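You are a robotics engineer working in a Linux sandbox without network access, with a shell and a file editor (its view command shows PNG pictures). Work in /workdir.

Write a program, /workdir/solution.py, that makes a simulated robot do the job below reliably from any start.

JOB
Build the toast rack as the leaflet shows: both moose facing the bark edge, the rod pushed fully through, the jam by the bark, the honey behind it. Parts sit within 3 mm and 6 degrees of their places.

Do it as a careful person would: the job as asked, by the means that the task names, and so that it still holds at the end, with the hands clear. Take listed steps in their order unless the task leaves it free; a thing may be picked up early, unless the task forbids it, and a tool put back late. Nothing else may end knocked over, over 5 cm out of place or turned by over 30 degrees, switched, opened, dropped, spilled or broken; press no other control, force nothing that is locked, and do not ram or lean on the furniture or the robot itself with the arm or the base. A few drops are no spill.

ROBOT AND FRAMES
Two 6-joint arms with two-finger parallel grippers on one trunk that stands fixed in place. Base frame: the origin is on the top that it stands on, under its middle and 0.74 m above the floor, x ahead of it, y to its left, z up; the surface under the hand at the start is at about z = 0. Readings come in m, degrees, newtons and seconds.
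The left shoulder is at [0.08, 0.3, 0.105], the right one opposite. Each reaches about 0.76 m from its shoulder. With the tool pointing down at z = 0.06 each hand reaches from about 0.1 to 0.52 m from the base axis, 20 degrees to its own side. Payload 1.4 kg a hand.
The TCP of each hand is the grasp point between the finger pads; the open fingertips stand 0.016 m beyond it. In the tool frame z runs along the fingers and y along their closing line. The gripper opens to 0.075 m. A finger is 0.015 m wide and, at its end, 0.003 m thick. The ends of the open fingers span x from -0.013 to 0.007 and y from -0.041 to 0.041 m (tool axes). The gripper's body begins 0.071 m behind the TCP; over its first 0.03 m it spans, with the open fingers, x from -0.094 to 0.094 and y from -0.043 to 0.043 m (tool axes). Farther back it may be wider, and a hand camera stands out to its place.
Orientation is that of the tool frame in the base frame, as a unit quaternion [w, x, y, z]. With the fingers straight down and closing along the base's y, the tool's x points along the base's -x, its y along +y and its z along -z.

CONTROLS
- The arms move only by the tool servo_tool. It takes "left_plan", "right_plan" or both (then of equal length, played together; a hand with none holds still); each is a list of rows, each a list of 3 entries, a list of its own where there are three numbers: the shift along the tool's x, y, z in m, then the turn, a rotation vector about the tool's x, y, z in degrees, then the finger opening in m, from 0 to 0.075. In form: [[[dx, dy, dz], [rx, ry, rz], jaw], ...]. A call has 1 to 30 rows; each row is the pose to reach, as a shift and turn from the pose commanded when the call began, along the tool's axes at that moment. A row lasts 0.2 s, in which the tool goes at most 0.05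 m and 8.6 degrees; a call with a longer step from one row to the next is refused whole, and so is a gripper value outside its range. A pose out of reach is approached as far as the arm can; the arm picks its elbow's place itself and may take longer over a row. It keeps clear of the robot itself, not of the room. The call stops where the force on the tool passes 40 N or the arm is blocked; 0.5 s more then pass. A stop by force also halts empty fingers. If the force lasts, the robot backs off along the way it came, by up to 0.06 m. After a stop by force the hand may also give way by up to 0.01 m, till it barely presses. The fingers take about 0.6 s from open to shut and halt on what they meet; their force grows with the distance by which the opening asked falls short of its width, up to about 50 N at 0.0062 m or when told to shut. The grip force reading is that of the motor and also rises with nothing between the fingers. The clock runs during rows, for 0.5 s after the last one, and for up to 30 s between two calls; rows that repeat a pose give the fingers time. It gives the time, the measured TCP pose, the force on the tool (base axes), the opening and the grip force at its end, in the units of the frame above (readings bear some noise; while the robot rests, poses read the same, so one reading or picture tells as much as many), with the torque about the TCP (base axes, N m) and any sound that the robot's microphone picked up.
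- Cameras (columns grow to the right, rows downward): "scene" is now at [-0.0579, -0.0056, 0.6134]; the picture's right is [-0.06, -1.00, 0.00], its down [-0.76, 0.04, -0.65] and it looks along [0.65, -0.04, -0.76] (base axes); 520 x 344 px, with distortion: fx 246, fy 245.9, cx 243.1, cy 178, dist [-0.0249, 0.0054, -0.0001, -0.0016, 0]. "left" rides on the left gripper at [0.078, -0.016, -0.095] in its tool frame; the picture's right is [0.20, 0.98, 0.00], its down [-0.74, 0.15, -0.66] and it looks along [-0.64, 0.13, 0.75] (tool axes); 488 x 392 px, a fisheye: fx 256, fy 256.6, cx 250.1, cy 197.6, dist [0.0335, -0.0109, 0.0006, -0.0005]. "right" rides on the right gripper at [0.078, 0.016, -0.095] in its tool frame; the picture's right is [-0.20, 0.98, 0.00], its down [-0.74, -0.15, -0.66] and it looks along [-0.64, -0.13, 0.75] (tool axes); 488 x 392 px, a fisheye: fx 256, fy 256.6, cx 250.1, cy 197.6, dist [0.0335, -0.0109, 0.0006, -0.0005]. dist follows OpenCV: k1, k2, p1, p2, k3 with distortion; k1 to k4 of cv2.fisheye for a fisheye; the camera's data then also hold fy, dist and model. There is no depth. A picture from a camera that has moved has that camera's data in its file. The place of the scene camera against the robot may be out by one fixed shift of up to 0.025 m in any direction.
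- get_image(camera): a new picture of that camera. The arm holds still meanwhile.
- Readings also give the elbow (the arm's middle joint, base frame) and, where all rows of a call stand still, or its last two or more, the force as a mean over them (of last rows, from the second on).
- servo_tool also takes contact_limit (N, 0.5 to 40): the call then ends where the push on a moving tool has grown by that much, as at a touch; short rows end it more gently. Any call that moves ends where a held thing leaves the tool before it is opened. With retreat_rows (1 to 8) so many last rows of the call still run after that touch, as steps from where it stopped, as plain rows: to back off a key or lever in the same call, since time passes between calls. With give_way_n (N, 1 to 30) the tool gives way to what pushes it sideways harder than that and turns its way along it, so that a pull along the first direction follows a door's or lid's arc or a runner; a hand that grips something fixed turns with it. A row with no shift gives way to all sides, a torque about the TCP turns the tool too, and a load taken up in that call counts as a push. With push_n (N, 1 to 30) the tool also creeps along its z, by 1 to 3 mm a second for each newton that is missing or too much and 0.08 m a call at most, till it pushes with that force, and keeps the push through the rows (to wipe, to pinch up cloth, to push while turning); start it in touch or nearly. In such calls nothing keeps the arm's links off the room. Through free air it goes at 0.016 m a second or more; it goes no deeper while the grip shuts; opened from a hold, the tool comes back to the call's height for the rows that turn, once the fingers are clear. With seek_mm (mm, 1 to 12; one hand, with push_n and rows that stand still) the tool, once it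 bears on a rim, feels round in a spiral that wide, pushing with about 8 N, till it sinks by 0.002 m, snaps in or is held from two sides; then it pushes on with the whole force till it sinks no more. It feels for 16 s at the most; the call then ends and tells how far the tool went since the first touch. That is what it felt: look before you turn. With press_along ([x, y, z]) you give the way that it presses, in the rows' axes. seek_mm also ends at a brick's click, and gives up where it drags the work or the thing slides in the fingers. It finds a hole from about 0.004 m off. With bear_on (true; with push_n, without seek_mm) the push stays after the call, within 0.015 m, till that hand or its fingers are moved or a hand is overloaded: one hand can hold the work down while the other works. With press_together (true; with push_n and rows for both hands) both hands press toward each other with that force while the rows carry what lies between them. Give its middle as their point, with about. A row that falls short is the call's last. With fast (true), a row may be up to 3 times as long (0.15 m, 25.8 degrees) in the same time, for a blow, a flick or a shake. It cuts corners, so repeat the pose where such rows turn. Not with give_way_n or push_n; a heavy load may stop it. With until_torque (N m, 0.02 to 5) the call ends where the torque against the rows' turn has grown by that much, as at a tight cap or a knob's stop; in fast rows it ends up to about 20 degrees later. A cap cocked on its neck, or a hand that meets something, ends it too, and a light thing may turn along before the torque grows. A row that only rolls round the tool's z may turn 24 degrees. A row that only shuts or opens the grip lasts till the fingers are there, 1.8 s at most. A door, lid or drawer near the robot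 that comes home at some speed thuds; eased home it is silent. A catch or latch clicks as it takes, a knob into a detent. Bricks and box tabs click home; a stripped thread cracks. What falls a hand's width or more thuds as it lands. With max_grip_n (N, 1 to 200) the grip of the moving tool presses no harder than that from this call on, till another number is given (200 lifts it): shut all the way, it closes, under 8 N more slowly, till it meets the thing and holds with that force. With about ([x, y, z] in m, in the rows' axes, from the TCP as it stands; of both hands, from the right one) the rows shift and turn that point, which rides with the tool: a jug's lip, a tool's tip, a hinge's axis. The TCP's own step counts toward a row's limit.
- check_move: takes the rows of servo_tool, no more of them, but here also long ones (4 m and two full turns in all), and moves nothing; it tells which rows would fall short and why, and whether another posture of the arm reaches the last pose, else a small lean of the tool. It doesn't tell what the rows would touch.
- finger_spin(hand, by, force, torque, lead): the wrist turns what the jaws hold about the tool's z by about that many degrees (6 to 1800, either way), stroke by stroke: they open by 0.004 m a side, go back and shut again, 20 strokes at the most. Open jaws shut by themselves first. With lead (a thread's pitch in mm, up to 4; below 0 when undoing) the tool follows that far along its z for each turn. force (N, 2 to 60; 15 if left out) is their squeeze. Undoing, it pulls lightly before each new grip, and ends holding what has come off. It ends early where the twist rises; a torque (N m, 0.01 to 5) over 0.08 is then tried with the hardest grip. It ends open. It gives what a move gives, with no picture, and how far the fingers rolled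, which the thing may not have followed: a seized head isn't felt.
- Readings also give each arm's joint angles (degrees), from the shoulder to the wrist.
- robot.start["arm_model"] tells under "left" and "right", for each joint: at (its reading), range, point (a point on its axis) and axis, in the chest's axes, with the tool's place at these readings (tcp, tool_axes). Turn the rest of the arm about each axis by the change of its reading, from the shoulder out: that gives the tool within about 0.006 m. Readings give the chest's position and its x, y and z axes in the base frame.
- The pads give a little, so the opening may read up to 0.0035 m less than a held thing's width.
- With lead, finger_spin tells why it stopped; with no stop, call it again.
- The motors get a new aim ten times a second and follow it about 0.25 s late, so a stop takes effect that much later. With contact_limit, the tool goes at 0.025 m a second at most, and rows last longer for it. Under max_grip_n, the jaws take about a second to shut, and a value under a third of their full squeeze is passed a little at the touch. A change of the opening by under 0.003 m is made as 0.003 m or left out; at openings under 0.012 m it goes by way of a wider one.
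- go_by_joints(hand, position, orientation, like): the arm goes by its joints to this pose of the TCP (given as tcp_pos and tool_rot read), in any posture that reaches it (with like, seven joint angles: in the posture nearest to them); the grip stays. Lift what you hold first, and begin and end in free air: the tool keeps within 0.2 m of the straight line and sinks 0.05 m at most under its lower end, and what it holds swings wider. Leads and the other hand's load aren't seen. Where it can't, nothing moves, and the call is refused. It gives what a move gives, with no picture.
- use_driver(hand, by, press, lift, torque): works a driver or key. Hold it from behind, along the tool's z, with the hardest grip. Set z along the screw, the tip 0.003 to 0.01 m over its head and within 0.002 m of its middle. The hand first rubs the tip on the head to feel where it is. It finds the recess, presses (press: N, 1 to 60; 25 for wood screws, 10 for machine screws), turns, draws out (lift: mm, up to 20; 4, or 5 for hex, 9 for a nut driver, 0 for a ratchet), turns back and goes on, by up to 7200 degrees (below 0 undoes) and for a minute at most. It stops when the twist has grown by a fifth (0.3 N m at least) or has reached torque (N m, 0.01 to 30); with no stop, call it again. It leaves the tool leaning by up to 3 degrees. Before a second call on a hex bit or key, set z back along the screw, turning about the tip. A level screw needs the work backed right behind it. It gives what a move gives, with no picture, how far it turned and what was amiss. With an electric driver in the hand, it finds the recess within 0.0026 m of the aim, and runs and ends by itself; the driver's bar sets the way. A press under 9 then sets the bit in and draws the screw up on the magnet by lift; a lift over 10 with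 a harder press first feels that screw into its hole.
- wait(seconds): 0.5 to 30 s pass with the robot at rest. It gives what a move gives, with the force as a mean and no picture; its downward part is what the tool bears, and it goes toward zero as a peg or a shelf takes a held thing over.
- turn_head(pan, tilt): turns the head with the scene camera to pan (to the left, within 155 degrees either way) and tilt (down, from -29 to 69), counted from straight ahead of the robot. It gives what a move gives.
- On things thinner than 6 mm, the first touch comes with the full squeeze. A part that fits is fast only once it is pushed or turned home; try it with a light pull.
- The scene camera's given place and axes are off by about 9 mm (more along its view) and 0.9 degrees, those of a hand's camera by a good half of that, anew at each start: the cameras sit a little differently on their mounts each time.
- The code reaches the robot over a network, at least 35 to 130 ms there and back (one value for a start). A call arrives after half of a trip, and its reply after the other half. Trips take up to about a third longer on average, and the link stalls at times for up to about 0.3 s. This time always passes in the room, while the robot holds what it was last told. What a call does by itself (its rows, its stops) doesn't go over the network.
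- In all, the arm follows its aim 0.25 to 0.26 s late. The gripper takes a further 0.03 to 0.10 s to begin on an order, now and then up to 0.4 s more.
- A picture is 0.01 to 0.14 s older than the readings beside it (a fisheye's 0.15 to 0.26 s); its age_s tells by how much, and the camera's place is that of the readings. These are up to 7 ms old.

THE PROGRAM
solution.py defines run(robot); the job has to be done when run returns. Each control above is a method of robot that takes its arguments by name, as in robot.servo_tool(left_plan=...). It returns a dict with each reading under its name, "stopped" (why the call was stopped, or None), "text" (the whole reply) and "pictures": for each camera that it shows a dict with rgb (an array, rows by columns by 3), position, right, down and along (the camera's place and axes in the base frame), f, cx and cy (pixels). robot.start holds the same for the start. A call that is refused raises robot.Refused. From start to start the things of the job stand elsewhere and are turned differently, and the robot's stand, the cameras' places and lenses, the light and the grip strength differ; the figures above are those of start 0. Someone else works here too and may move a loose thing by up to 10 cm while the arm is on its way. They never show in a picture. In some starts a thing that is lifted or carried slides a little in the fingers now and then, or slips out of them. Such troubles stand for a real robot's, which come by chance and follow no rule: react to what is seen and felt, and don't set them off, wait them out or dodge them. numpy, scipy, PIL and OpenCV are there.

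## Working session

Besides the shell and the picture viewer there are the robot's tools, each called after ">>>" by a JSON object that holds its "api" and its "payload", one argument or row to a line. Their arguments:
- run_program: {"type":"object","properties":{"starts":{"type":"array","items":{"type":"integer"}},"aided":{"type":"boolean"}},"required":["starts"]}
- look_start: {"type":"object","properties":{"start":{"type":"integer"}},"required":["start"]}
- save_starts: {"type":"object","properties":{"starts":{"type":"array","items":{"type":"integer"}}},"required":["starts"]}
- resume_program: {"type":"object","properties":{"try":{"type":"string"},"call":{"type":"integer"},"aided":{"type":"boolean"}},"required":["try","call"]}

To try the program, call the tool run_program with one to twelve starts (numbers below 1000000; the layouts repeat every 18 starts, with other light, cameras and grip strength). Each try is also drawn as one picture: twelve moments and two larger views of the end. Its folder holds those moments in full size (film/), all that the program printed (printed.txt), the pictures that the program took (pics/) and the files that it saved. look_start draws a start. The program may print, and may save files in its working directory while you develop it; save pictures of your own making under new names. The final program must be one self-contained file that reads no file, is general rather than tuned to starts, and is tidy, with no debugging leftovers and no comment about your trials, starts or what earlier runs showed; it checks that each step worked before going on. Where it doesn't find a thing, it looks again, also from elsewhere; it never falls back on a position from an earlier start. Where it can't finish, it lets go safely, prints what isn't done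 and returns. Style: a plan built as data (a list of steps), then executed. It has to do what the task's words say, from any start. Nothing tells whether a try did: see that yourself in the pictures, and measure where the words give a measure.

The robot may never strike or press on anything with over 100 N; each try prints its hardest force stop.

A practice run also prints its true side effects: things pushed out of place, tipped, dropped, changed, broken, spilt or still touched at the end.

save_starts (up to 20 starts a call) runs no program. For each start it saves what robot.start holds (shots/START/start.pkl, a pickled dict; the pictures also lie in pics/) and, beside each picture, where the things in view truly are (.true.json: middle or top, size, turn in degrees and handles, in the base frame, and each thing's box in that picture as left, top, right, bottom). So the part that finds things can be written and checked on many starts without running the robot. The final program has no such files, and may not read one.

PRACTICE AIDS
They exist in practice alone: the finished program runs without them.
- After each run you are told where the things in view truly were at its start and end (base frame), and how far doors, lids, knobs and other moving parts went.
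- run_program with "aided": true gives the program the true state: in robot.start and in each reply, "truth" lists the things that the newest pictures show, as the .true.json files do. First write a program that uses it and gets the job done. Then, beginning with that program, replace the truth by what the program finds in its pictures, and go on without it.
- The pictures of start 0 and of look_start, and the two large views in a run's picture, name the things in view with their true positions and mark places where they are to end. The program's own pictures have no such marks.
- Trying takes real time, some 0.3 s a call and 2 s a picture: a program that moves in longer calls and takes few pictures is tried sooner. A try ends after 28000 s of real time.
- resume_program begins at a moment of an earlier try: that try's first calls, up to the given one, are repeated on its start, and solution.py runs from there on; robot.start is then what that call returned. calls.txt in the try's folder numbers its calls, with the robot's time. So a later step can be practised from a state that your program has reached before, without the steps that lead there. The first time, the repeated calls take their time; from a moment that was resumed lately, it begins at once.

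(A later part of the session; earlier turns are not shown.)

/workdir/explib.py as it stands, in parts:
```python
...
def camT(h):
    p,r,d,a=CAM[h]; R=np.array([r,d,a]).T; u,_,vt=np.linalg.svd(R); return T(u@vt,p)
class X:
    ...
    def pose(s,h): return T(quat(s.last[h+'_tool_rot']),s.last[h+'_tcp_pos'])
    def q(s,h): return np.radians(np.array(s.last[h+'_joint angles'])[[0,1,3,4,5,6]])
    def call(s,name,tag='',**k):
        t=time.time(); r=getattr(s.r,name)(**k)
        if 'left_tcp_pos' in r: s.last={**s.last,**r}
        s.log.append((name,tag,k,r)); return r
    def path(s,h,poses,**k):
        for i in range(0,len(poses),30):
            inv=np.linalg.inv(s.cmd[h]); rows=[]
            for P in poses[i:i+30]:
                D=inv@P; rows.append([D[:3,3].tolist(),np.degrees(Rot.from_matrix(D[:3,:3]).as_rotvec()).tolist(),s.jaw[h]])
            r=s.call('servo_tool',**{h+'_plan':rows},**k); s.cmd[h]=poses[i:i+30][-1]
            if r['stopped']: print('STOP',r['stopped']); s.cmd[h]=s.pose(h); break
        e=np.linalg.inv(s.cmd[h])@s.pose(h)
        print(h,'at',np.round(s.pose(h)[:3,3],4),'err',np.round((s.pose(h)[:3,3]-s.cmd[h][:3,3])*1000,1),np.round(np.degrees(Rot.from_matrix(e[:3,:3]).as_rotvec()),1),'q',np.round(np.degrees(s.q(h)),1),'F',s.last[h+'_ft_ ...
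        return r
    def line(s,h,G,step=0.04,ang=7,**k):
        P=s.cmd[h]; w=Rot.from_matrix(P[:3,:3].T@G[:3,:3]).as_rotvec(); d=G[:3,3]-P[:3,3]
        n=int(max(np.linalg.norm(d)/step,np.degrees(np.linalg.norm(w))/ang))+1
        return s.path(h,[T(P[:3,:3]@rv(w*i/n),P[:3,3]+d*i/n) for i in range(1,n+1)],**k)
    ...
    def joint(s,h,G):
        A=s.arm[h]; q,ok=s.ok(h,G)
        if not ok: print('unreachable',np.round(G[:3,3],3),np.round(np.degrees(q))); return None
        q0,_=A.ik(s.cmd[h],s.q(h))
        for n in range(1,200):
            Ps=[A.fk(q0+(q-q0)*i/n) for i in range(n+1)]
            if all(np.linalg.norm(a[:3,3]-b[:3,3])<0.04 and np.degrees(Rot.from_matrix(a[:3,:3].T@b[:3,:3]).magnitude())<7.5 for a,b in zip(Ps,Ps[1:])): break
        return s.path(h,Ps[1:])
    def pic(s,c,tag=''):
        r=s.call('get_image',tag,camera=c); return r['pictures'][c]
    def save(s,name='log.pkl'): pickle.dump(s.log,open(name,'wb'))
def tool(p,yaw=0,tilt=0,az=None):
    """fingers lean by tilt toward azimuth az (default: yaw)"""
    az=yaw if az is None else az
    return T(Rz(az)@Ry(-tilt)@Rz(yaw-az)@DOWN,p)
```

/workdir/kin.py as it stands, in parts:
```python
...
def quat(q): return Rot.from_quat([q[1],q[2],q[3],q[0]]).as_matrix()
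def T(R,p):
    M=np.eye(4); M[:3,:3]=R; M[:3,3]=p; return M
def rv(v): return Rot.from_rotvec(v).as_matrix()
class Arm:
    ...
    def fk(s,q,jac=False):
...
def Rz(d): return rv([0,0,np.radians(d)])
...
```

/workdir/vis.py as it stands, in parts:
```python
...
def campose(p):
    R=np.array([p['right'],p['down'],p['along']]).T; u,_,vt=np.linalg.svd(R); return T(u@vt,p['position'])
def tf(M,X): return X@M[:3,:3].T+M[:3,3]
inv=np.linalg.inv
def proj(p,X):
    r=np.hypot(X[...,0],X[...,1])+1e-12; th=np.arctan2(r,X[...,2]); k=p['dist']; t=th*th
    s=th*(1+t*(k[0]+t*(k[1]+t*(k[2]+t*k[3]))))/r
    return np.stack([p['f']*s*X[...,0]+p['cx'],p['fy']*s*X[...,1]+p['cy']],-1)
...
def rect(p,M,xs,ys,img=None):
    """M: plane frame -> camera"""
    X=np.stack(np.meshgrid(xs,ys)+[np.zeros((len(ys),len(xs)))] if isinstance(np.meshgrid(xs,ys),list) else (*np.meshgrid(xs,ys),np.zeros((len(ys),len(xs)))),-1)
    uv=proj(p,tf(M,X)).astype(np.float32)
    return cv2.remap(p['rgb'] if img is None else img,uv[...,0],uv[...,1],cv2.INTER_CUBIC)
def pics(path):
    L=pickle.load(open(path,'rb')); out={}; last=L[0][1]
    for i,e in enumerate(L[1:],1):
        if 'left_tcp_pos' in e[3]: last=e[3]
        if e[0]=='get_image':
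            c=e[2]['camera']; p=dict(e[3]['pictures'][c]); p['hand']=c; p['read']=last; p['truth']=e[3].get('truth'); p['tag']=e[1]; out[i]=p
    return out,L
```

View /workdir/v/a.png

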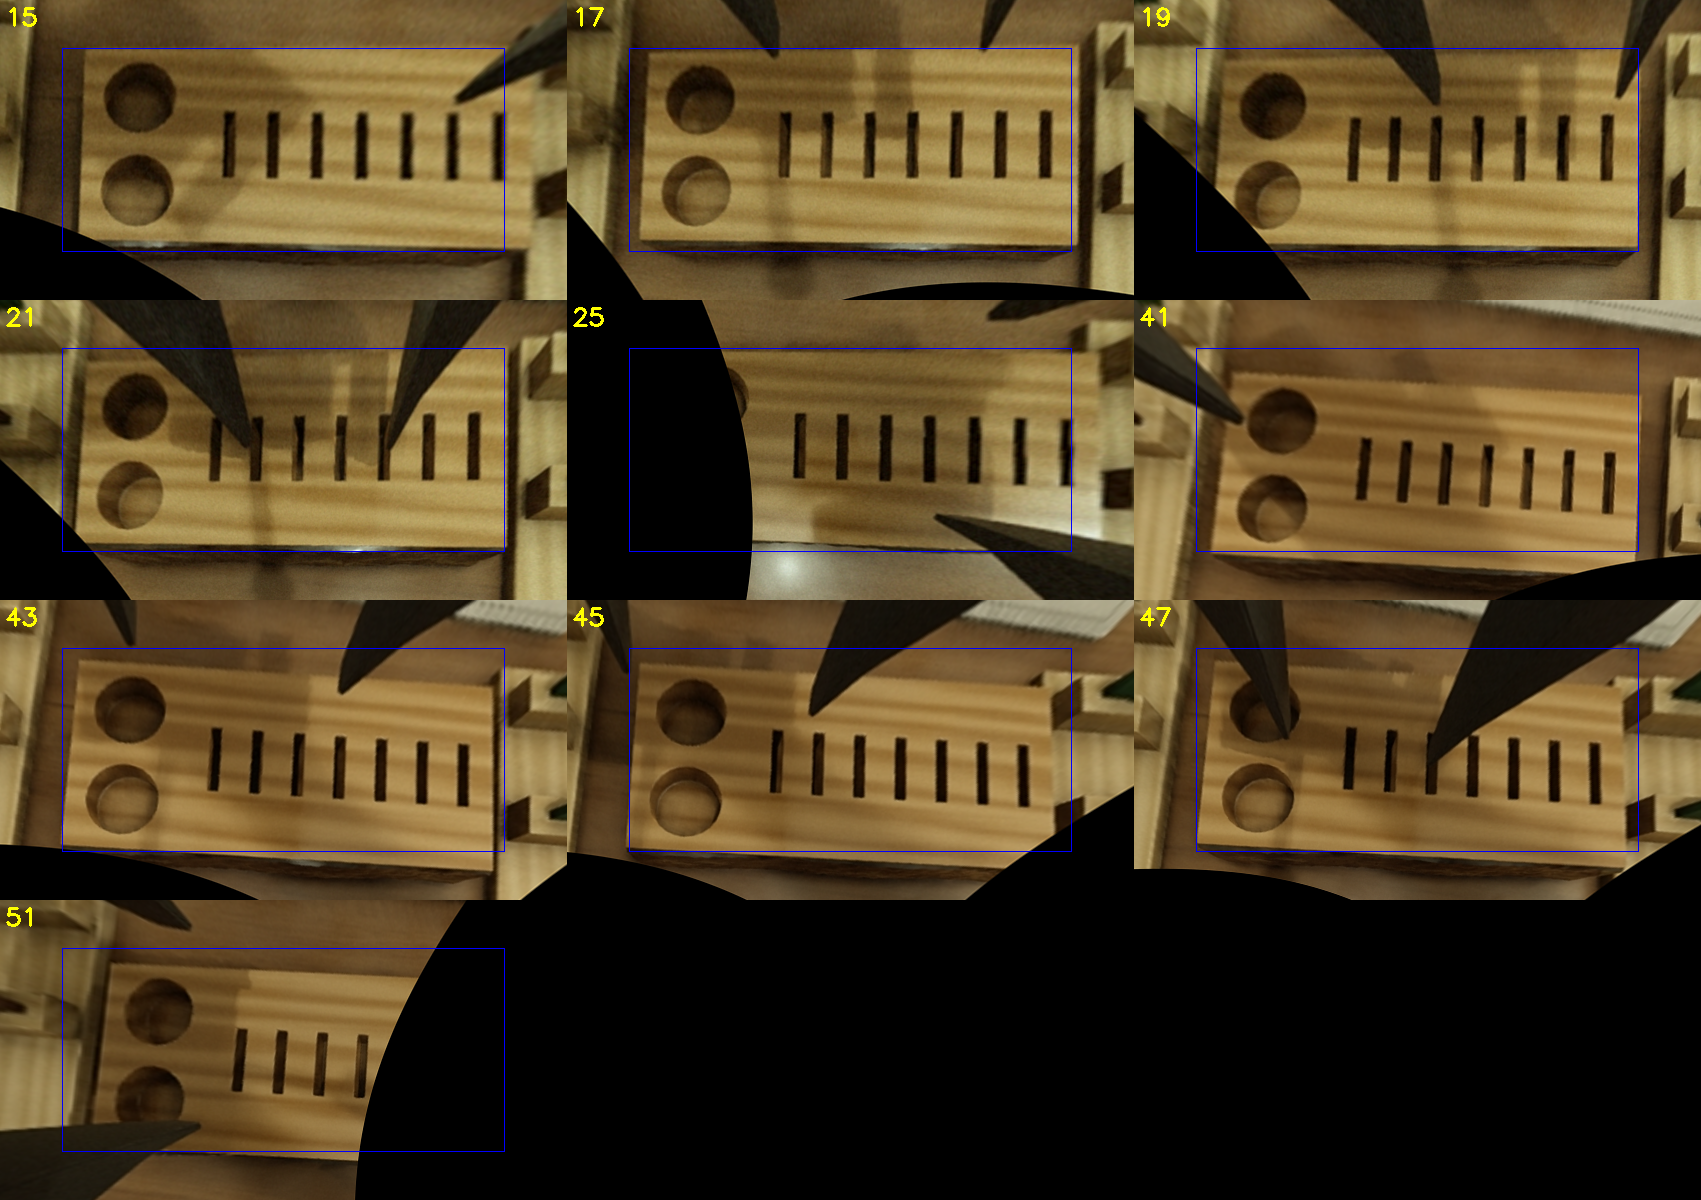

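```bash
cd /workdir; cat >> vis.py <<'E'
from scipy.optimize import least_squares
from scipy.ndimage import map_coordinates
def se3(v): return T(rv(v[3:]),v[:3])
def samp(img,uv): return map_coordinates(img,[uv[...,1],uv[...,0]],order=1,mode='nearest')
def gray(p):
    if 'g' not in p: p['g']=cv2.GaussianBlur((p['rgb'].astype(np.float32)@np.array([.4,.45,.15],np.float32)),(0,0),0.6)
    return p['g']
def search(p,g,M,X,Tn,N,rng,rel=True):
    """X points, Tn tangents, N points to the bright side. returns uv, normal, strength"""
    uv=proj(p,tf(M,X)); t=proj(p,tf(M,X+Tn*1e-4))-uv; t/=np.linalg.norm(t,axis=1)[:,None]+1e-12
    n=np.stack([-t[:,1],t[:,0]],1); n*=np.sign(((proj(p,tf(M,X+N*1e-4))-uv)*n).sum(1))[:,None]
    s=np.arange(-rng-1,rng+1.01,0.25)
    pr=sum(samp(g,uv[:,None]+n[:,None]*s[None,:,None]+t[:,None]*k) for k in(-0.7,0,0.7))/3
    d=pr[:,8:]-pr[:,:-8]; ss=s[4:-4]
    k=np.argmax(d*np.exp(-0.5*(ss/(rng*1.0))**2),1)
    r=np.arange(len(k))
    for _ in range(4):
        kl=np.maximum(k-1,0);kr=np.minimum(k+1,len(ss)-1)
        k=np.where(d[r,kl]>d[r,k],kl,np.where(d[r,kr]>d[r,k],kr,k))
    kk=np.clip(k,1,len(ss)-2); a,b,c=d[r,kk-1],d[r,kk],d[r,kk+1]
    off=ss[kk]+0.25*np.clip(0.5*(a-c)/(a-2*b+c-1e-9),-1,1)
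    st=b/(pr[r,kk+8]+10) if rel else b
    H,W=g.shape
    ok=(k==kk)&(uv[:,0]>4)&(uv[:,0]<W-5)&(uv[:,1]>4)&(uv[:,1]<H-5)&(np.hypot(uv[:,0]-p['cx'],uv[:,1]-p['cy'])<255)
    return uv+n*off[:,None],n,st*ok
def poly_edges(V,step,closed=True,trim=0.001):
    V=np.asarray(V,float); X=[];Tn=[]
    for a,b in zip(V,np.roll(V,-1,0)) if closed else zip(V[:-1],V[1:]):
        L=np.linalg.norm(b-a); t=(b-a)/L; n=max(1,int(round((L-2*trim)/step)))
        for u in (np.arange(n)+0.5)/n: X.append(a+t*(trim+u*(L-2*trim))); Tn.append(t)
    return np.array(X),np.array(Tn)
E
cat > blockfit.py <<'E'
from vis import *
def block(g):
    x0,pitch,sl,sw,yc,wx,wy1,wy2,wr,yb,yf,xa,xb=g
    X=[];Tn=[];K=[]
    for i in range(7):
        c=x0+i*pitch
        for sx in(-1,1):
            for u in np.linspace(-0.42,0.42,8): X.append([c+sx*sw/2,yc+u*sl,0]);Tn.append([0,sx,0]);K.append(0)
            for u in (-0.15,0.15): X.append([c+u*sw,yc+sx*sl/2,0]);Tn.append([-sx,0,0]);K.append(1)
    for wy in(wy1,wy2):
        for a in np.arange(0,6.28,6.283/28): X.append([wx+wr*np.cos(a),wy+wr*np.sin(a),0]);Tn.append([-np.sin(a),np.cos(a),0]);K.append(2)
    for u in np.linspace(-0.12,0.12,25):
        X.append([u,yb,0]);Tn.append([-1,0,0]);K.append(3)
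        X.append([u,yf,0]);Tn.append([1,0,0]);K.append(4)
    for u in np.linspace(-0.05,0.05,12):
        X.append([xa,u,0]);Tn.append([0,1,0]);K.append(5)
        X.append([xb,u,0]);Tn.append([0,-1,0]);K.append(5)
    X=np.array(X);Tn=np.array(Tn,float); return X,Tn,np.cross(Tn,[0,0,1.]),np.array(K)
G0=np.array([-0.042,0.026,0.039,0.007,0.003,-0.096,-0.024,0.031,0.0205,-0.054,0.061,-0.1325,0.1325])
def coarse(p,M,g=G0):
    res=0.001; xs=np.arange(-0.18,0.18,res); ys=np.arange(-0.11,0.11,res)
    im=np.log(rect(p,M,xs,ys,gray(p)).clip(0)+15); im=im-cv2.GaussianBlur(im,(0,0),6); best=(-9,)
    for a in np.arange(-8,8.1,1):
      for s in(0.94,0.97,1,1.03,1.06):
        t=np.zeros((120,280),np.float32)
        f=lambda V:np.round((((np.array(V)*s)@Rz(a)[:2,:2].T)/res+[140,60])*16).astype(np.int32)
        for i in range(7):
            c=g[0]+i*g[1]; cv2.fillPoly(t,[f([[c+a_*g[3]/2,g[4]+b_*g[2]/2] for a_,b_ in[(-1,-1),(1,-1),(1,1),(-1,1)]])],-1,cv2.LINE_8,4)
        for wy in g[6:8]: cv2.circle(t,tuple(f([g[5],wy]).tolist()),int(g[8]/res*16),-0.5,-1,cv2.LINE_8,4)
        t=cv2.GaussianBlur(t,(0,0),1); t-=cv2.GaussianBlur(t,(0,0),6)
        r=cv2.matchTemplate(im,t,cv2.TM_CCOEFF_NORMED); _,v,_,l=cv2.minMaxLoc(r)
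        if v>best[0]: best=(v,a,s,xs[l[0]+140],ys[l[1]+60])
    v,a,s,x,y=best; M=M@T(Rz(a),[x,y,0]); M[:3,3]/=s; return M,v
def fitpose(p,M,model,rngs=(5,4,3,2,2),thr=0.12):
    X,Tn,N,K=model
    for rng in rngs:
        uv,n,st=search(p,gray(p),M,X,Tn,N,rng); m=st>thr
        f=lambda v:((proj(p,tf(M@se3(v),X[m]))-uv[m])*n[m]).sum(1)
        r=least_squares(f,np.zeros(6),loss='cauchy',f_scale=rng/5,x_scale=[.001]*3+[.01]*3); M=M@se3(r.x)
    return M,m.sum(),np.median(np.abs(r.fun))
if __name__=='__main__':
    P,L=pics('runs/003_start0/log.pkl')
    B=T(Rz(-85),[0.34,-0.002,0.034]); ids=[15,17,19,21,25,41,43,45,47]; Ms={}
    g=G0.copy()
    for i in ids:
        p=P[i]; M,v=coarse(p,inv(campose(p))@B); Ms[i],n,e=fitpose(p,M,block(g)); print(i,v,n,e)
    free=[0,1,2,3,4,5,6,7,8,9]
    for it in range(4):
        X,Tn,N,K=block(g); obs={}
        for i in ids:
            uv,n,st=search(P[i],gray(P[i]),Ms[i],X,Tn,N,3 if it<2 else 2); obs[i]=(uv,n,st>0.12)
        def f(v):
            gg=g.copy(); gg[free]+=v[:len(free)]; X=block(gg)[0]; o=[]
            for k,i in enumerate(ids):
                uv,n,m=obs[i]; o.append(((proj(P[i],tf(Ms[i]@se3(v[len(free)+6*k:][:6]),X[m]))-uv[m])*n[m]).sum(1))
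            return np.concatenate(o)
        r=least_squares(f,np.zeros(len(free)+6*len(ids)),loss='cauchy',f_scale=0.3,x_scale='jac')
        g[free]+=r.x[:len(free)]
        for k,i in enumerate(ids): Ms[i]=Ms[i]@se3(r.x[len(free)+6*k:][:6])
        print(g*1000,np.median(np.abs(r.fun)))
    pickle.dump((g,Ms),open('blk0.pkl','wb'))
    o=[]
    for i in ids:
        p=P[i]; C=B@inv(Ms[i]); C0=campose(p)
        print(i,(C[:3,3]-C0[:3,3])*1000,np.degrees(Rot.from_matrix(C[:3,:3]@C0[:3,:3].T).as_rotvec()))
        o.append(rect(p,Ms[i],np.arange(-0.15,0.15,0.0002),np.arange(0.075,-0.075,-0.0002))[:,:,::-1].astype(float))
    im=np.median(o,0).astype(np.uint8).copy()
    for x in block(g)[0]: cv2.circle(im,(int((x[0]+0.15)/0.0002),int((0.075-x[1])/0.0002)),1,(0,255,0),-1)
    cv2.imwrite('v/a.png',im)
E
time python3 blockfit.py
```

```text
15 0.691295325756073 242 0.31934404568282077
17 0.656091570854187 237 0.2774453312614133
19 0.5814678072929382 224 0.2512553750707567
21 0.508143961429596 140 0.28525864409295787
25 0.617552638053894 163 0.2581083766367656
41 0.6335933804512024 249 0.2258619983504383
43 0.6731197237968445 235 0.25567676837234354
45 0.6454405188560486 223 0.25133985650811674
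47 0.633333146572113 207 0.33776374951863875
[ -42.4375   25.9994   40.5983    6.9092    1.1846  -97.419   -27.7526   30.0942   21.9905  -58.7159   61.     -132.5     132.5   ] 0.12328351320765765
[ -42.4796   26.0115   40.7073    6.9125    1.0614  -97.578   -28.0035   30.0464   22.0632  -58.9472   61.     -132.5     132.5   ] 0.12339433784297693
[ -42.4782   26.0111   40.7093    6.9129    1.0661  -97.5769  -28.0046   30.0454   22.0603  -58.9368   61.     -132.5     132.5   ] 0.12955877916208008
[ -42.4774   26.011    40.7092    6.9132    1.0658  -97.5758  -28.0051   30.0447   22.0602  -58.937    61.     -132.5     132.5   ] 0.12920770634740636
15 [-10.9375  -2.2625   1.3044] [ 2.3406 -1.2839  2.0027]
17 [-7.4255 -9.3558 -1.0097] [ 2.6735 -1.3499  1.567 ]
19 [ -5.1464 -10.2795  -1.7264] [ 2.6657 -1.5227  1.5661]
21 [-6.9309 15.2828 -1.5448] [ 2.9113 -1.5234  1.7003]
25 [-10.943    4.6122   6.4246] [ 2.7942 -1.7807  2.278 ]
41 [ 0.6086 -3.4317  3.5754] [ 0.1554 -3.3195  3.1855]
43 [-7.0007 -4.3654 -0.311 ] [-0.2593 -3.7762  3.3707]
45 [-6.5096 -5.0038  0.087 ] [-0.2167 -3.4443  3.0422]
47 [-5.4057 -2.9813  0.0768] [-0.249  -3.3488  3.1652]
real	0m6.414s
user	0m8.178s
sys	0m0.724s
```

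View /workdir/v/a.png

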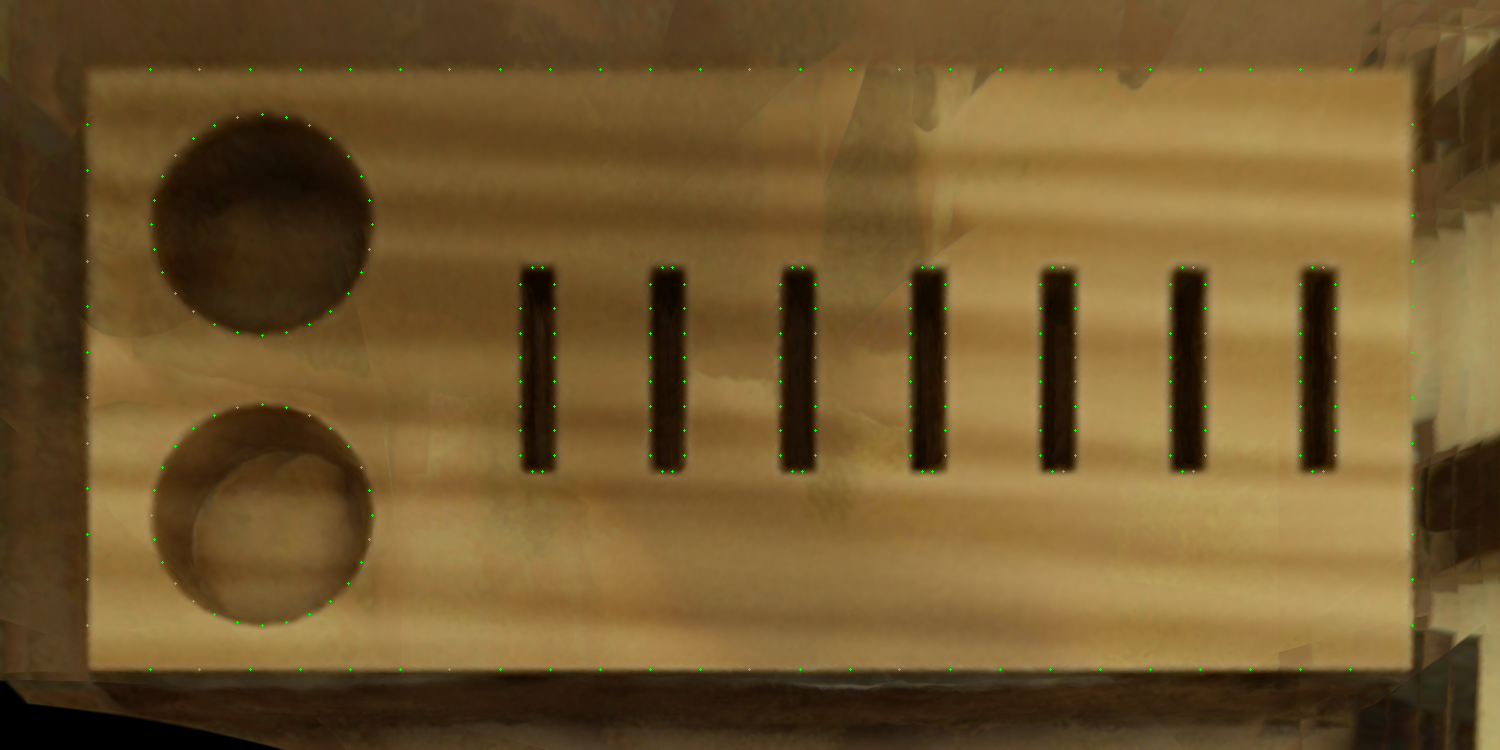

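```bash
cd /workdir; python3 - <<'E'
from vis import *
P,L=pics('runs/003_start0/log.pkl')
for i,p in P.items():
    h=p['hand']; r=p['read']; Tt=T(quat(r[h+'_tool_rot']),r[h+'_tcp_pos']); M=inv(Tt)@campose(p)
    A=Arm(L[0][1],h); F=A.fk(np.radians(np.array(r[h+'_joint angles'])[A.idx])); 
    print(i,h,M[:3,3]*1000,np.degrees(Rot.from_matrix(M[:3,:3]).as_rotvec()),'fk',(F[:3,3]-Tt[:3,3])*1000)
E
python3 - <<'E'
import re
s=open('/workdir/explib.py').read()
s=s.replace("if r['stopped']: print('STOP',r['stopped']); s.cmd[h]=s.pose(h); break","""short=[(a,b) for a,b in r.items() if 'out of reach' in a]
            if r['stopped'] or short: print('STOP',r['stopped'],short); s.cmd[h]=s.pose(h); break""")
s=s.replace("s.log.append((name,tag,k,r)); return r","s.log.append((name,tag,k,r,{h:v.copy() for h,v in s.cmd.items()})); return r")
s=s.replace("        e=np.linalg.inv(s.cmd[h])@s.pose(h)\n","        s.log[-1][4][h]=s.cmd[h].copy()\n        e=np.linalg.inv(s.cmd[h])@s.pose(h)\n")
open('/workdir/explib.py','w').write(s)
E
cat > e2.py <<'E'
def run(robot):
    x=X(robot); rng=np.random.default_rng(1)
    B=np.array([t for t in robot.start['truth'] if 'block' in t['name']][0]['centre'])
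    try:
        for h,sg in(('left',1),('right',-1)):
            p=x.pose(h)[:3,3]
            x.line(h,tool([p[0],p[1],0.22],0,20))
            x.joint(h,tool([0.28,sg*0.3,0.22],0,20))
        for h,sg in(('left',1),('right',-1)):
            for j in(0.075,0.05,0.025,0.006,0.0):
                x.jaw[h]=j; x.path(h,[x.cmd[h]]*3); x.pic(h,'jaw'); print(x.last[h+'_finger_gap'],x.last[h+'_finger_force'])
            n=0
            while n<26:
                yaw=rng.uniform(-110,110) ; az=rng.uniform(-90,90)-sg*40; tilt=rng.uniform(0,45)
                p=[rng.uniform(0.2,0.42),rng.uniform(B[1]-0.12,B[1]+0.12)+sg*rng.uniform(0,0.15),rng.uniform(0.12,0.26)]
                G=tool(p,yaw,tilt,az); C=G@camT(h)
                if abs(p[1]-B[1])>0.09 and p[2]<0.19: continue
                if C[2,3]<0.2 or C[0,3]>0.45: continue
                v=C[:3,:3].T@(B+[0,0,0.017]-C[:3,3]); v/=v[2]
                if not(abs(v[0])<0.45 and -0.55<v[1]<-0.15 and (C[:3,:3].T@(B-C[:3,3]))[2]>0): continue
                if not x.ok(h,G)[1]: continue
                if x.cmd[h][2,3]<0.19 or p[2]<0.19:
                    A=x.arm[h]; qa=x.q(h); qb=x.ok(h,G)[0]
                    if any((lambda M:(M[2,3]<0.11 or (M[2,3]<0.18 and abs(M[1,3]-B[1])>0.1) or (M@camT(h))[2,3]<0.19))(A.fk(qa+(qb-qa)*u)) for u in np.linspace(0,1,12)): continue
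                x.joint(h,G); x.pic(h,'cal'); n+=1
            x.line(h,tool([0.3,B[1]+sg*0.05,0.2],-sg*20,25,-sg*40))
            G=tool([0.33,B[1],0.12],0,25,-sg*10); x.joint(h,G); x.pic(h,'cal')
            for ax in range(3):
                for d in [0.5,0.5,0.5,0.5,1,1,1,-1,-1,-1,-1,-1,-1,-1,-1,1,1,1]:
                    G=G.copy(); G[ax,3]+=d/1000; x.path(h,[G])
                x.pic(h,'small')
            x.line(h,tool([0.3,B[1]+sg*0.05,0.2],-sg*20,25,-sg*40))
            x.joint(h,tool([0.28,sg*0.4,0.22],0,20))
    finally: x.save()
E
cat kin.py explib.py e2.py > solution.py
```

```text
3 left [ 77.9673 -16.3636 -96.6086] [-34.3441 -27.9658  74.6869] fk [ 0.0228 -0.0444  0.2054]
5 left [ 78.2935 -16.05   -96.2014] [-34.3706 -28.0022  74.7097] fk [ 0.161   0.0094 -0.5173]
7 left [ 78.6536 -16.0958 -96.3018] [-34.2897 -27.917   74.7398] fk [-0.216  -0.1326 -0.2351]
9 left [ 77.9206 -15.7818 -96.4845] [-34.2965 -28.0568  74.6201] fk [ 0.1703 -0.0944 -0.1611]
11 left [ 77.9883 -16.3    -96.2571] [-34.4428 -27.9453  74.6945] fk [-0.0396 -0.2397 -0.5158]
13 left [ 76.9025 -16.529  -96.4052] [-34.3449 -27.9631  74.8458] fk [ 0.292  -0.0802 -0.174 ]
15 left [ 77.698  -16.9537 -95.9135] [-34.2882 -27.9437  74.6388] fk [ 0.5543 -0.0619 -0.0253]
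17 left [ 78.0441 -16.3205 -96.3426] [-34.3368 -27.9996  74.6702] fk [ 0.1302 -0.5405  0.3692]
19 left [ 78.5874 -16.3263 -96.0011] [-34.3059 -27.9222  74.7126] fk [ 0.3907  0.0058 -0.3355]
21 left [ 78.3904 -16.236  -95.8987] [-34.3679 -28.0008  74.7082] fk [ 0.5837 -0.1853  0.1845]
23 left [ 78.0964 -16.3172 -96.1788] [-34.3647 -27.9444  74.7252] fk [ 0.3363 -0.072  -0.4069]
25 left [ 77.8148 -17.0167 -95.6895] [-34.3689 -27.9399  74.7443] fk [-0.0942 -0.1963  0.0088]
27 left [ 77.5382 -16.4643 -96.8298] [-34.347  -28.0529  74.7128] fk [ 0.1862 -0.4239 -0.5021]
31 right [ 78.3366  16.7874 -95.0034] [-29.6013 -36.3113  96.85  ] fk [ 0.3453  0.0026 -0.179 ]
33 right [ 77.918   16.6182 -94.582 ] [-29.4173 -36.26    96.8104] fk [ 0.2743 -0.2231 -0.2941]
35 right [ 78.0848  17.0729 -94.5542] [-29.4237 -36.2657  96.9436] fk [ 0.0316 -0.1746 -0.4409]
37 right [ 77.7843  16.7515 -94.8528] [-29.525  -36.4265  96.8483] fk [ 0.351  -0.0699  0.2469]
39 right [ 77.2002  16.6599 -94.6917] [-29.4826 -36.2207  96.7805] fk [ 0.0337 -0.1251 -0.2628]
41 right [ 77.5551  16.7166 -94.6999] [-29.5735 -36.1366  96.7406] fk [-0.1678  0.2539  0.2414]
43 right [ 77.7234  16.8739 -94.6322] [-29.4499 -36.3585  96.9051] fk [ 0.0183 -0.4914 -0.5903]
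45 right [ 77.9324  16.7328 -94.8049] [-29.5172 -36.1111  96.8415] fk [ 0.3749 -0.3002 -0.4935]
47 right [ 77.9581  16.6868 -94.4141] [-29.4585 -36.2044  96.8225] fk [-0.1713  0.0484 -0.2412]
49 right [ 78.1209  16.8095 -94.2856] [-29.429  -36.4224  96.7857] fk [ 0.0319 -0.3712 -0.2144]
51 right [ 77.0782  15.9176 -94.4704] [-29.4607 -36.2179  96.7427] fk [ 0.1237  0.0128 -0.2015]
53 right [ 77.9699  16.4531 -94.7532] [-29.4932 -36.2796  96.7145] fk [ 0.2204 -0.453   0.4145]
```

>>> {"api": "run_program", "payload": {
  "starts": [0,4],
  "aided": true
}}

```text
start 0: the program ran to its end; ended at 282 s after 252 calls; force stops 0; side effects: none; picture: runs/004_start0/film.png
truly, at the start (base frame, m): slotted maple block middle [0.34, -0.002, 0.017], turned -85.0 degrees; moose end panel middle [0.346, 0.351, 0.065], turned -87.0 degrees; small fir divider middle [0.34, -0.219, 0.058], turned -86.0 degrees; medium fir divider middle [0.425, -0.214, 0.068], turned -86.0 degrees; tall fir divider middle [0.437, 0.24, 0.078], turned -87.0 degrees; medium fir divider middle [0.432, -0.33, 0.068], turned -86.0 degrees; small fir divider middle [0.347, -0.335, 0.058], turned -86.0 degrees; moose end panel middle [0.352, 0.236, 0.065], turned -87.0 degrees; brass tie rod middle [0.244, -0.284, 0.027], turned -86.0 degrees; mini jam jar middle [0.177, 0.186, 0.025], turned -101.0 degrees; mini honey jar middle [0.299, 0.381, 0.035], turned -130.0 degrees; moose parts board middle [0.344, 0.293, 0.013], turned -87.0 degrees; fir parts board middle [0.339, -0.278, 0.014], turned -86.0 degrees; leaflet middle [0.597, 0.001, 0.133], turned -91.0 degrees; cracker pack middle [0.28, -0.637, 0.011], turned -88.0 degrees; marshmallow pack middle [0.18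, -0.653, 0.012], turned -94.0 degrees
truly, at the end (base frame, m): slotted maple block middle [0.34, -0.002, 0.017], turned -85.0 degrees; moose end panel middle [0.346, 0.351, 0.065], turned -87.0 degrees; small fir divider middle [0.34, -0.219, 0.058], turned -86.0 degrees; medium fir divider middle [0.425, -0.214, 0.068], turned -86.0 degrees; tall fir divider middle [0.437, 0.24, 0.078], turned -87.0 degrees; medium fir divider middle [0.432, -0.33, 0.068], turned -86.0 degrees; small fir divider middle [0.347, -0.335, 0.058], turned -86.0 degrees; moose end panel middle [0.352, 0.236, 0.065], turned -87.0 degrees; brass tie rod middle [0.244, -0.284, 0.027], turned -86.0 degrees; mini jam jar middle [0.177, 0.186, 0.025], turned -101.0 degrees; mini honey jar middle [0.299, 0.381, 0.035], turned -130.0 degrees; moose parts board middle [0.344, 0.293, 0.013], turned -87.0 degrees; fir parts board middle [0.339, -0.278, 0.014], turned -86.0 degrees; cracker pack middle [0.28, -0.637, 0.011], turned -88.0 degrees; marshmallow pack middle [0.18, -0.653, 0.012], turned -94.0 degrees; brown pizza box left back ear middle [0.276, -0.752, 0.002], turned to 0.0 degrees (shut 90.0, open 0.0)
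truly, parts that move: brown pizza box left back ear turns from 90 (shut) to 0 (open) degrees: 0 at the start, 0 to 0 on the way, 0 at the end
 -1.6, -0.4]
right at [ 0.3305 -0.0016  0.1212] err [0.5 0.4 0.2] [-0.3 -0.1  0.1] q [ 49.7  16.6  86.8  56.6 105.5  47. ] F [-0.2, -0.7, 0.0]
right at [ 0.3303 -0.0013  0.1224] err [0.3 0.7 0.9] [-0.4 -0.1  0.1] q [ 49.8  16.6  86.5  56.8 105.5  47. ] F [-0.9, -1.5, -0.7]
right at [ 0.3303 -0.0013  0.1224] err [0.3 0.7 0.4] [-0.4 -0.1  0.1] q [ 49.8  16.6  86.5  56.8 105.5  47. ] F [-0.8, -0.4, 0.0]
right at [ 0.3299 -0.0011  0.1237] err [-0.1  0.9  0.7] [-0.3 -0.1 -0.1] q [ 49.8  16.6  86.2  57.2 105.5  47. ] F [-1.7, -0.3, -1.5]
right at [ 0.3303 -0.0011  0.1247] err [0.3 0.9 0.7] [-0.4 -0.1 -0. ] q [ 49.8  16.6  85.9  57.4 105.5  47. ] F [-1.6, -2.2, -0.7]
right at [ 0.3303 -0.0014  0.126 ] err [0.3 0.6 1. ] [-0.4 -0.1  0.1] q [ 49.8  16.6  85.7  57.6 105.5  47. ] F [-0.3, 0.0, -0.1]
right at [ 0.3304 -0.0019  0.1251] err [0.4 0.1 1.1] [-0.3  0.   0.1] q [ 49.7  16.6  85.9  57.6 105.5  47. ] F [-0.1, 0.6, -0.2]
right at [ 0.3301 -0.0019  0.1245] err [0.1 0.1 1.5] [-0.3  0.  -0.1] q [ 49.8  16.6  86.   57.5 105.5  47. ] F [-0.5, 0.1, -0.2]
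right at [ 0.3297 -0.0019  0.1228] err [-0.3  0.1  0.8] [-0.2  0.  -0.1] q [ 49.8  16.6  86.4  57.2 105.5  47. ] F [-0.2, 0.6, 0.6]
right at [ 0.3296 -0.0019  0.1228] err [-0.4  0.1  1.8] [-0.2  0.  -0.1] q [ 49.8  16.6  86.4  57.2 105.5  47. ] F [0.4, 0.8, 0.6]
right at [ 0.3295 -0.0022  0.1206] err [-0.5 -0.2  0.6] [-0.   0.1  0. ] q [ 49.8  16.6  86.8  56.8 105.5  47. ] F [0.5, -0.4, -0.1]
right at [ 0.3301 -0.0026  0.1194] err [ 0.1 -0.6  0.4] [-0.   0.1  0. ] q [ 49.7  16.6  87.1  56.5 105.5  47. ] F [0.8, 0.6, 0.8]
right at [ 0.3298 -0.0024  0.119 ] err [-0.2 -0.4  1. ] [-0.   0.1  0. ] q [ 49.7  16.6  87.3  56.3 105.5  47. ] F [-0.3, -0.5, -0.3]
right at [ 0.3301 -0.0025  0.1179] err [ 0.1 -0.5  0.9] [-0.1  0.1  0.2] q [ 49.7  16.6  87.5  56.1 105.5  47. ] F [0.6, 0.4, 0.6]
right at [ 0.3299 -0.0024  0.1181] err [-0.1 -0.4  0.1] [-0.2  0.   0. ] q [ 49.7  16.6  87.5  56.1 105.5  47. ] F [0.4, 0.6, -0.8]
right at [ 0.3299 -0.002   0.1191] err [-0.1  0.   0.1] [-0.2  0.   0. ] q [ 49.7  16.6  87.3  56.3 105.5  47. ] F [0.5, 0.0, -0.4]
right at [ 0.33   -0.0016  0.1206] err [0.  0.4 0.6] [-0.3  0.  -0.1] q [ 49.8  16.6  86.9  56.5 105.5  47. ] F [-0.6, -0.3, 0.2]
right at [ 0.3011 -0.0511  0.2011] err [1.1 0.9 1.1] [ 0.3 -0.   0.2] q [43.9  4.1 83.9 67.1 92.  23.8] F [0.6, -0.1, -0.2]
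right at [ 0.2817 -0.4007  0.2205] err [ 1.7 -0.7  0.5] [ 0.2 -0.2 -0.2] q [-26.  -10.4  91.4  80.5  81.5 -24.7] F [1.9, 0.4, 0.7]

start 4: the program ran to its end; ended at 283 s after 252 calls; force stops 0; side effects: none; picture: runs/004_start4/film.png
truly, at the start (base frame, m): slotted maple block middle [0.319, 0.118, 0.017], turned -91.0 degrees; moose end panel middle [0.339, 0.452, 0.065], turned -95.0 degrees; small fir divider middle [0.353, -0.112, 0.058], turned -83.0 degrees; medium fir divider middle [0.437, -0.102, 0.068], turned -83.0 degrees; tall fir divider middle [0.413, 0.329, 0.078], turned -95.0 degrees; medium fir divider middle [0.452, -0.217, 0.068], turned -83.0 degrees; small fir divider middle [0.367, -0.227, 0.058], turned -83.0 degrees; moose end panel middle [0.329, 0.337, 0.065], turned -95.0 degrees; brass tie rod middle [0.261, -0.182, 0.027], turned -83.0 degrees; mini jam jar middle [0.226, 0.493, 0.035], turned 1.0 degrees; mini honey jar middle [0.193, 0.157, 0.025], turned 156.0 degrees; moose parts board middle [0.329, 0.395, 0.013], turned -95.0 degrees; fir parts board middle [0.355, -0.17, 0.014], turned -83.0 degrees; cracker pack middle [0.28, -0.537, 0.011], turned -88.0 degrees; brown pizza box left lid wing middle [0.383, -0.662, 0.002], turned to 0.0 degrees (shut 90.0, open 0.0); brown pizza box left back ear middle [0.276, -0.652, 0.002], turned to 0.0 degrees (shut 90.0, open 0.0)
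truly, at the end (base frame, m): slotted maple block middle [0.319, 0.118, 0.017], turned -91.0 degrees; moose end panel middle [0.339, 0.452, 0.065], turned -95.0 degrees; small fir divider middle [0.353, -0.112, 0.058], turned -83.0 degrees; medium fir divider middle [0.437, -0.102, 0.068], turned -83.0 degrees; tall fir divider middle [0.413, 0.329, 0.078], turned -95.0 degrees; medium fir divider middle [0.452, -0.217, 0.068], turned -83.0 degrees; small fir divider middle [0.367, -0.227, 0.058], turned -83.0 degrees; moose end panel middle [0.329, 0.337, 0.065], turned -95.0 degrees; brass tie rod middle [0.261, -0.182, 0.027], turned -83.0 degrees; mini jam jar middle [0.226, 0.493, 0.035], turned 1.0 degrees; mini honey jar middle [0.193, 0.157, 0.025], turned 156.0 degrees; moose parts board middle [0.329, 0.395, 0.013], turned -95.0 degrees; cracker pack middle [0.28, -0.537, 0.011], turned -88.0 degrees; marshmallow pack middle [0.18, -0.553, 0.012], turned -94.0 degrees; fir parts board middle [0.355, -0.17, 0.014], turned -83.0 degrees; brown pizza box left back ear middle [0.276, -0.652, 0.002], turned to 0.0 degrees (shut 90.0, open 0.0)
truly, parts that move: brown pizza box left lid wing turns from 90 (shut) to 0 (open) degrees: 0 at the start, 0 to 0 on the way, 0 at the end; brown pizza box left back ear turns from 90 (shut) to 0 (open) degrees: 0 at the start, 0 to 0 on the way, 0 at the end
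4.5 108.5  56.4] F [-1.5, -1.6, -0.8]
right at [0.3304 0.1185 0.1208] err [ 0.4  0.5 -0.2] [-0.4 -0.1  0.1] q [ 59.2  44.8  43.4  74.5 108.5  56.4] F [-1.1, -2.0, -0.7]
right at [0.3305 0.1184 0.1215] err [0.5 0.4 0. ] [-0.4 -0.1  0.2] q [ 59.2  44.9  43.   74.8 108.5  56.4] F [-0.9, -1.9, -0.8]
right at [0.3298 0.1185 0.1219] err [-0.2  0.5 -0.1] [-0.4  0.   0.1] q [ 59.3  45.   42.7  75.1 108.5  56.4] F [-1.8, -3.9, -0.6]
right at [0.3304 0.1189 0.1227] err [ 0.4  0.9 -0.3] [-0.3  0.   0.1] q [ 59.2  45.3  41.9  75.6 108.5  56.4] F [-2.2, -3.8, -1.4]
right at [0.3306 0.1184 0.124 ] err [0.6 0.4 0. ] [-0.4  0.   0.1] q [ 59.2  45.3  41.7  75.8 108.5  56.4] F [-1.0, -2.3, -2.3]
right at [0.3296 0.1188 0.1241] err [-0.4  0.8 -0.9] [-0.3  0.   0.1] q [ 59.3  45.3  41.6  75.9 108.5  56.4] F [-2.2, -3.6, -1.4]
right at [0.3295 0.119  0.1243] err [-0.5  1.   0.3] [-0.4  0.  -0. ] q [ 59.3  45.3  41.6  75.9 108.5  56.4] F [-1.2, -0.9, -0.9]
right at [0.3294 0.1187 0.1227] err [-0.6  0.7 -0.3] [-0.2  0.1 -0.1] q [ 59.3  45.3  41.8  75.8 108.5  56.4] F [-2.3, -3.9, -1.8]
right at [0.329  0.119  0.1229] err [-1.   1.   0.9] [-0.2  0.1 -0.1] q [ 59.4  45.3  41.9  75.8 108.5  56.4] F [0.9, -0.1, 0.5]
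right at [0.3283 0.1183 0.1205] err [-1.7  0.3 -0.5] [-0.1  0.3 -0.2] q [ 59.4  45.   42.9  75.3 108.5  56.4] F [1.6, 3.8, 0.7]
right at [0.3287 0.1174 0.1193] err [-1.3 -0.6 -0.7] [-0.1  0.3 -0.1] q [ 59.3  44.7  43.9  74.7 108.5  56.4] F [1.0, 1.6, 1.2]
right at [0.3289 0.1176 0.1179] err [-1.1 -0.4 -1.1] [-0.1  0.3 -0.1] q [ 59.3  44.6  44.3  74.3 108.5  56.4] F [1.2, 2.1, 1.3]
right at [0.3288 0.1175 0.117 ] err [-1.2 -0.5 -1. ] [-0.1  0.1 -0.1] q [ 59.3  44.4  44.9  73.8 108.5  56.4] F [-1.8, -3.8, -1.1]
right at [0.3294 0.1185 0.1182] err [-0.6  0.5  1.2] [-0.3  0.  -0.1] q [ 59.3  44.4  44.6  73.8 108.5  56.4] F [-2.0, -2.1, -0.7]
right at [0.3294 0.1185 0.1183] err [-0.6  0.5  0.3] [-0.3  0.  -0.1] q [ 59.3  44.4  44.6  73.8 108.5  56.4] F [-1.1, -0.9, -1.3]
right at [0.3298 0.119  0.1195] err [-0.2  1.   0.5] [-0.4  0.  -0. ] q [ 59.3  44.8  43.6  74.4 108.5  56.4] F [-2.5, -2.9, -2.0]
right at [0.3286 0.1187 0.1189] err [-1.4  0.7 -1.1] [-0.2  0.1 -0.1] q [ 59.4  44.7  43.8  74.4 108.5  56.5] F [-1.5, -3.5, -1.7]
right at [0.2971 0.0697 0.1969] err [-2.9  1.7 -3.1] [0.1 0.1 0. ] q [56.7 26.8 55.5 73.8 97.1 35.3] F [0.3, 0.0, -0.7]
right at [ 0.2818 -0.4003  0.2204] err [ 1.8 -0.3  0.4] [ 0.2 -0.   0.2] q [-25.8 -10.2  91.3  80.7  81.6 -24.3] F [0.6, -0.6, 2.0]
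```

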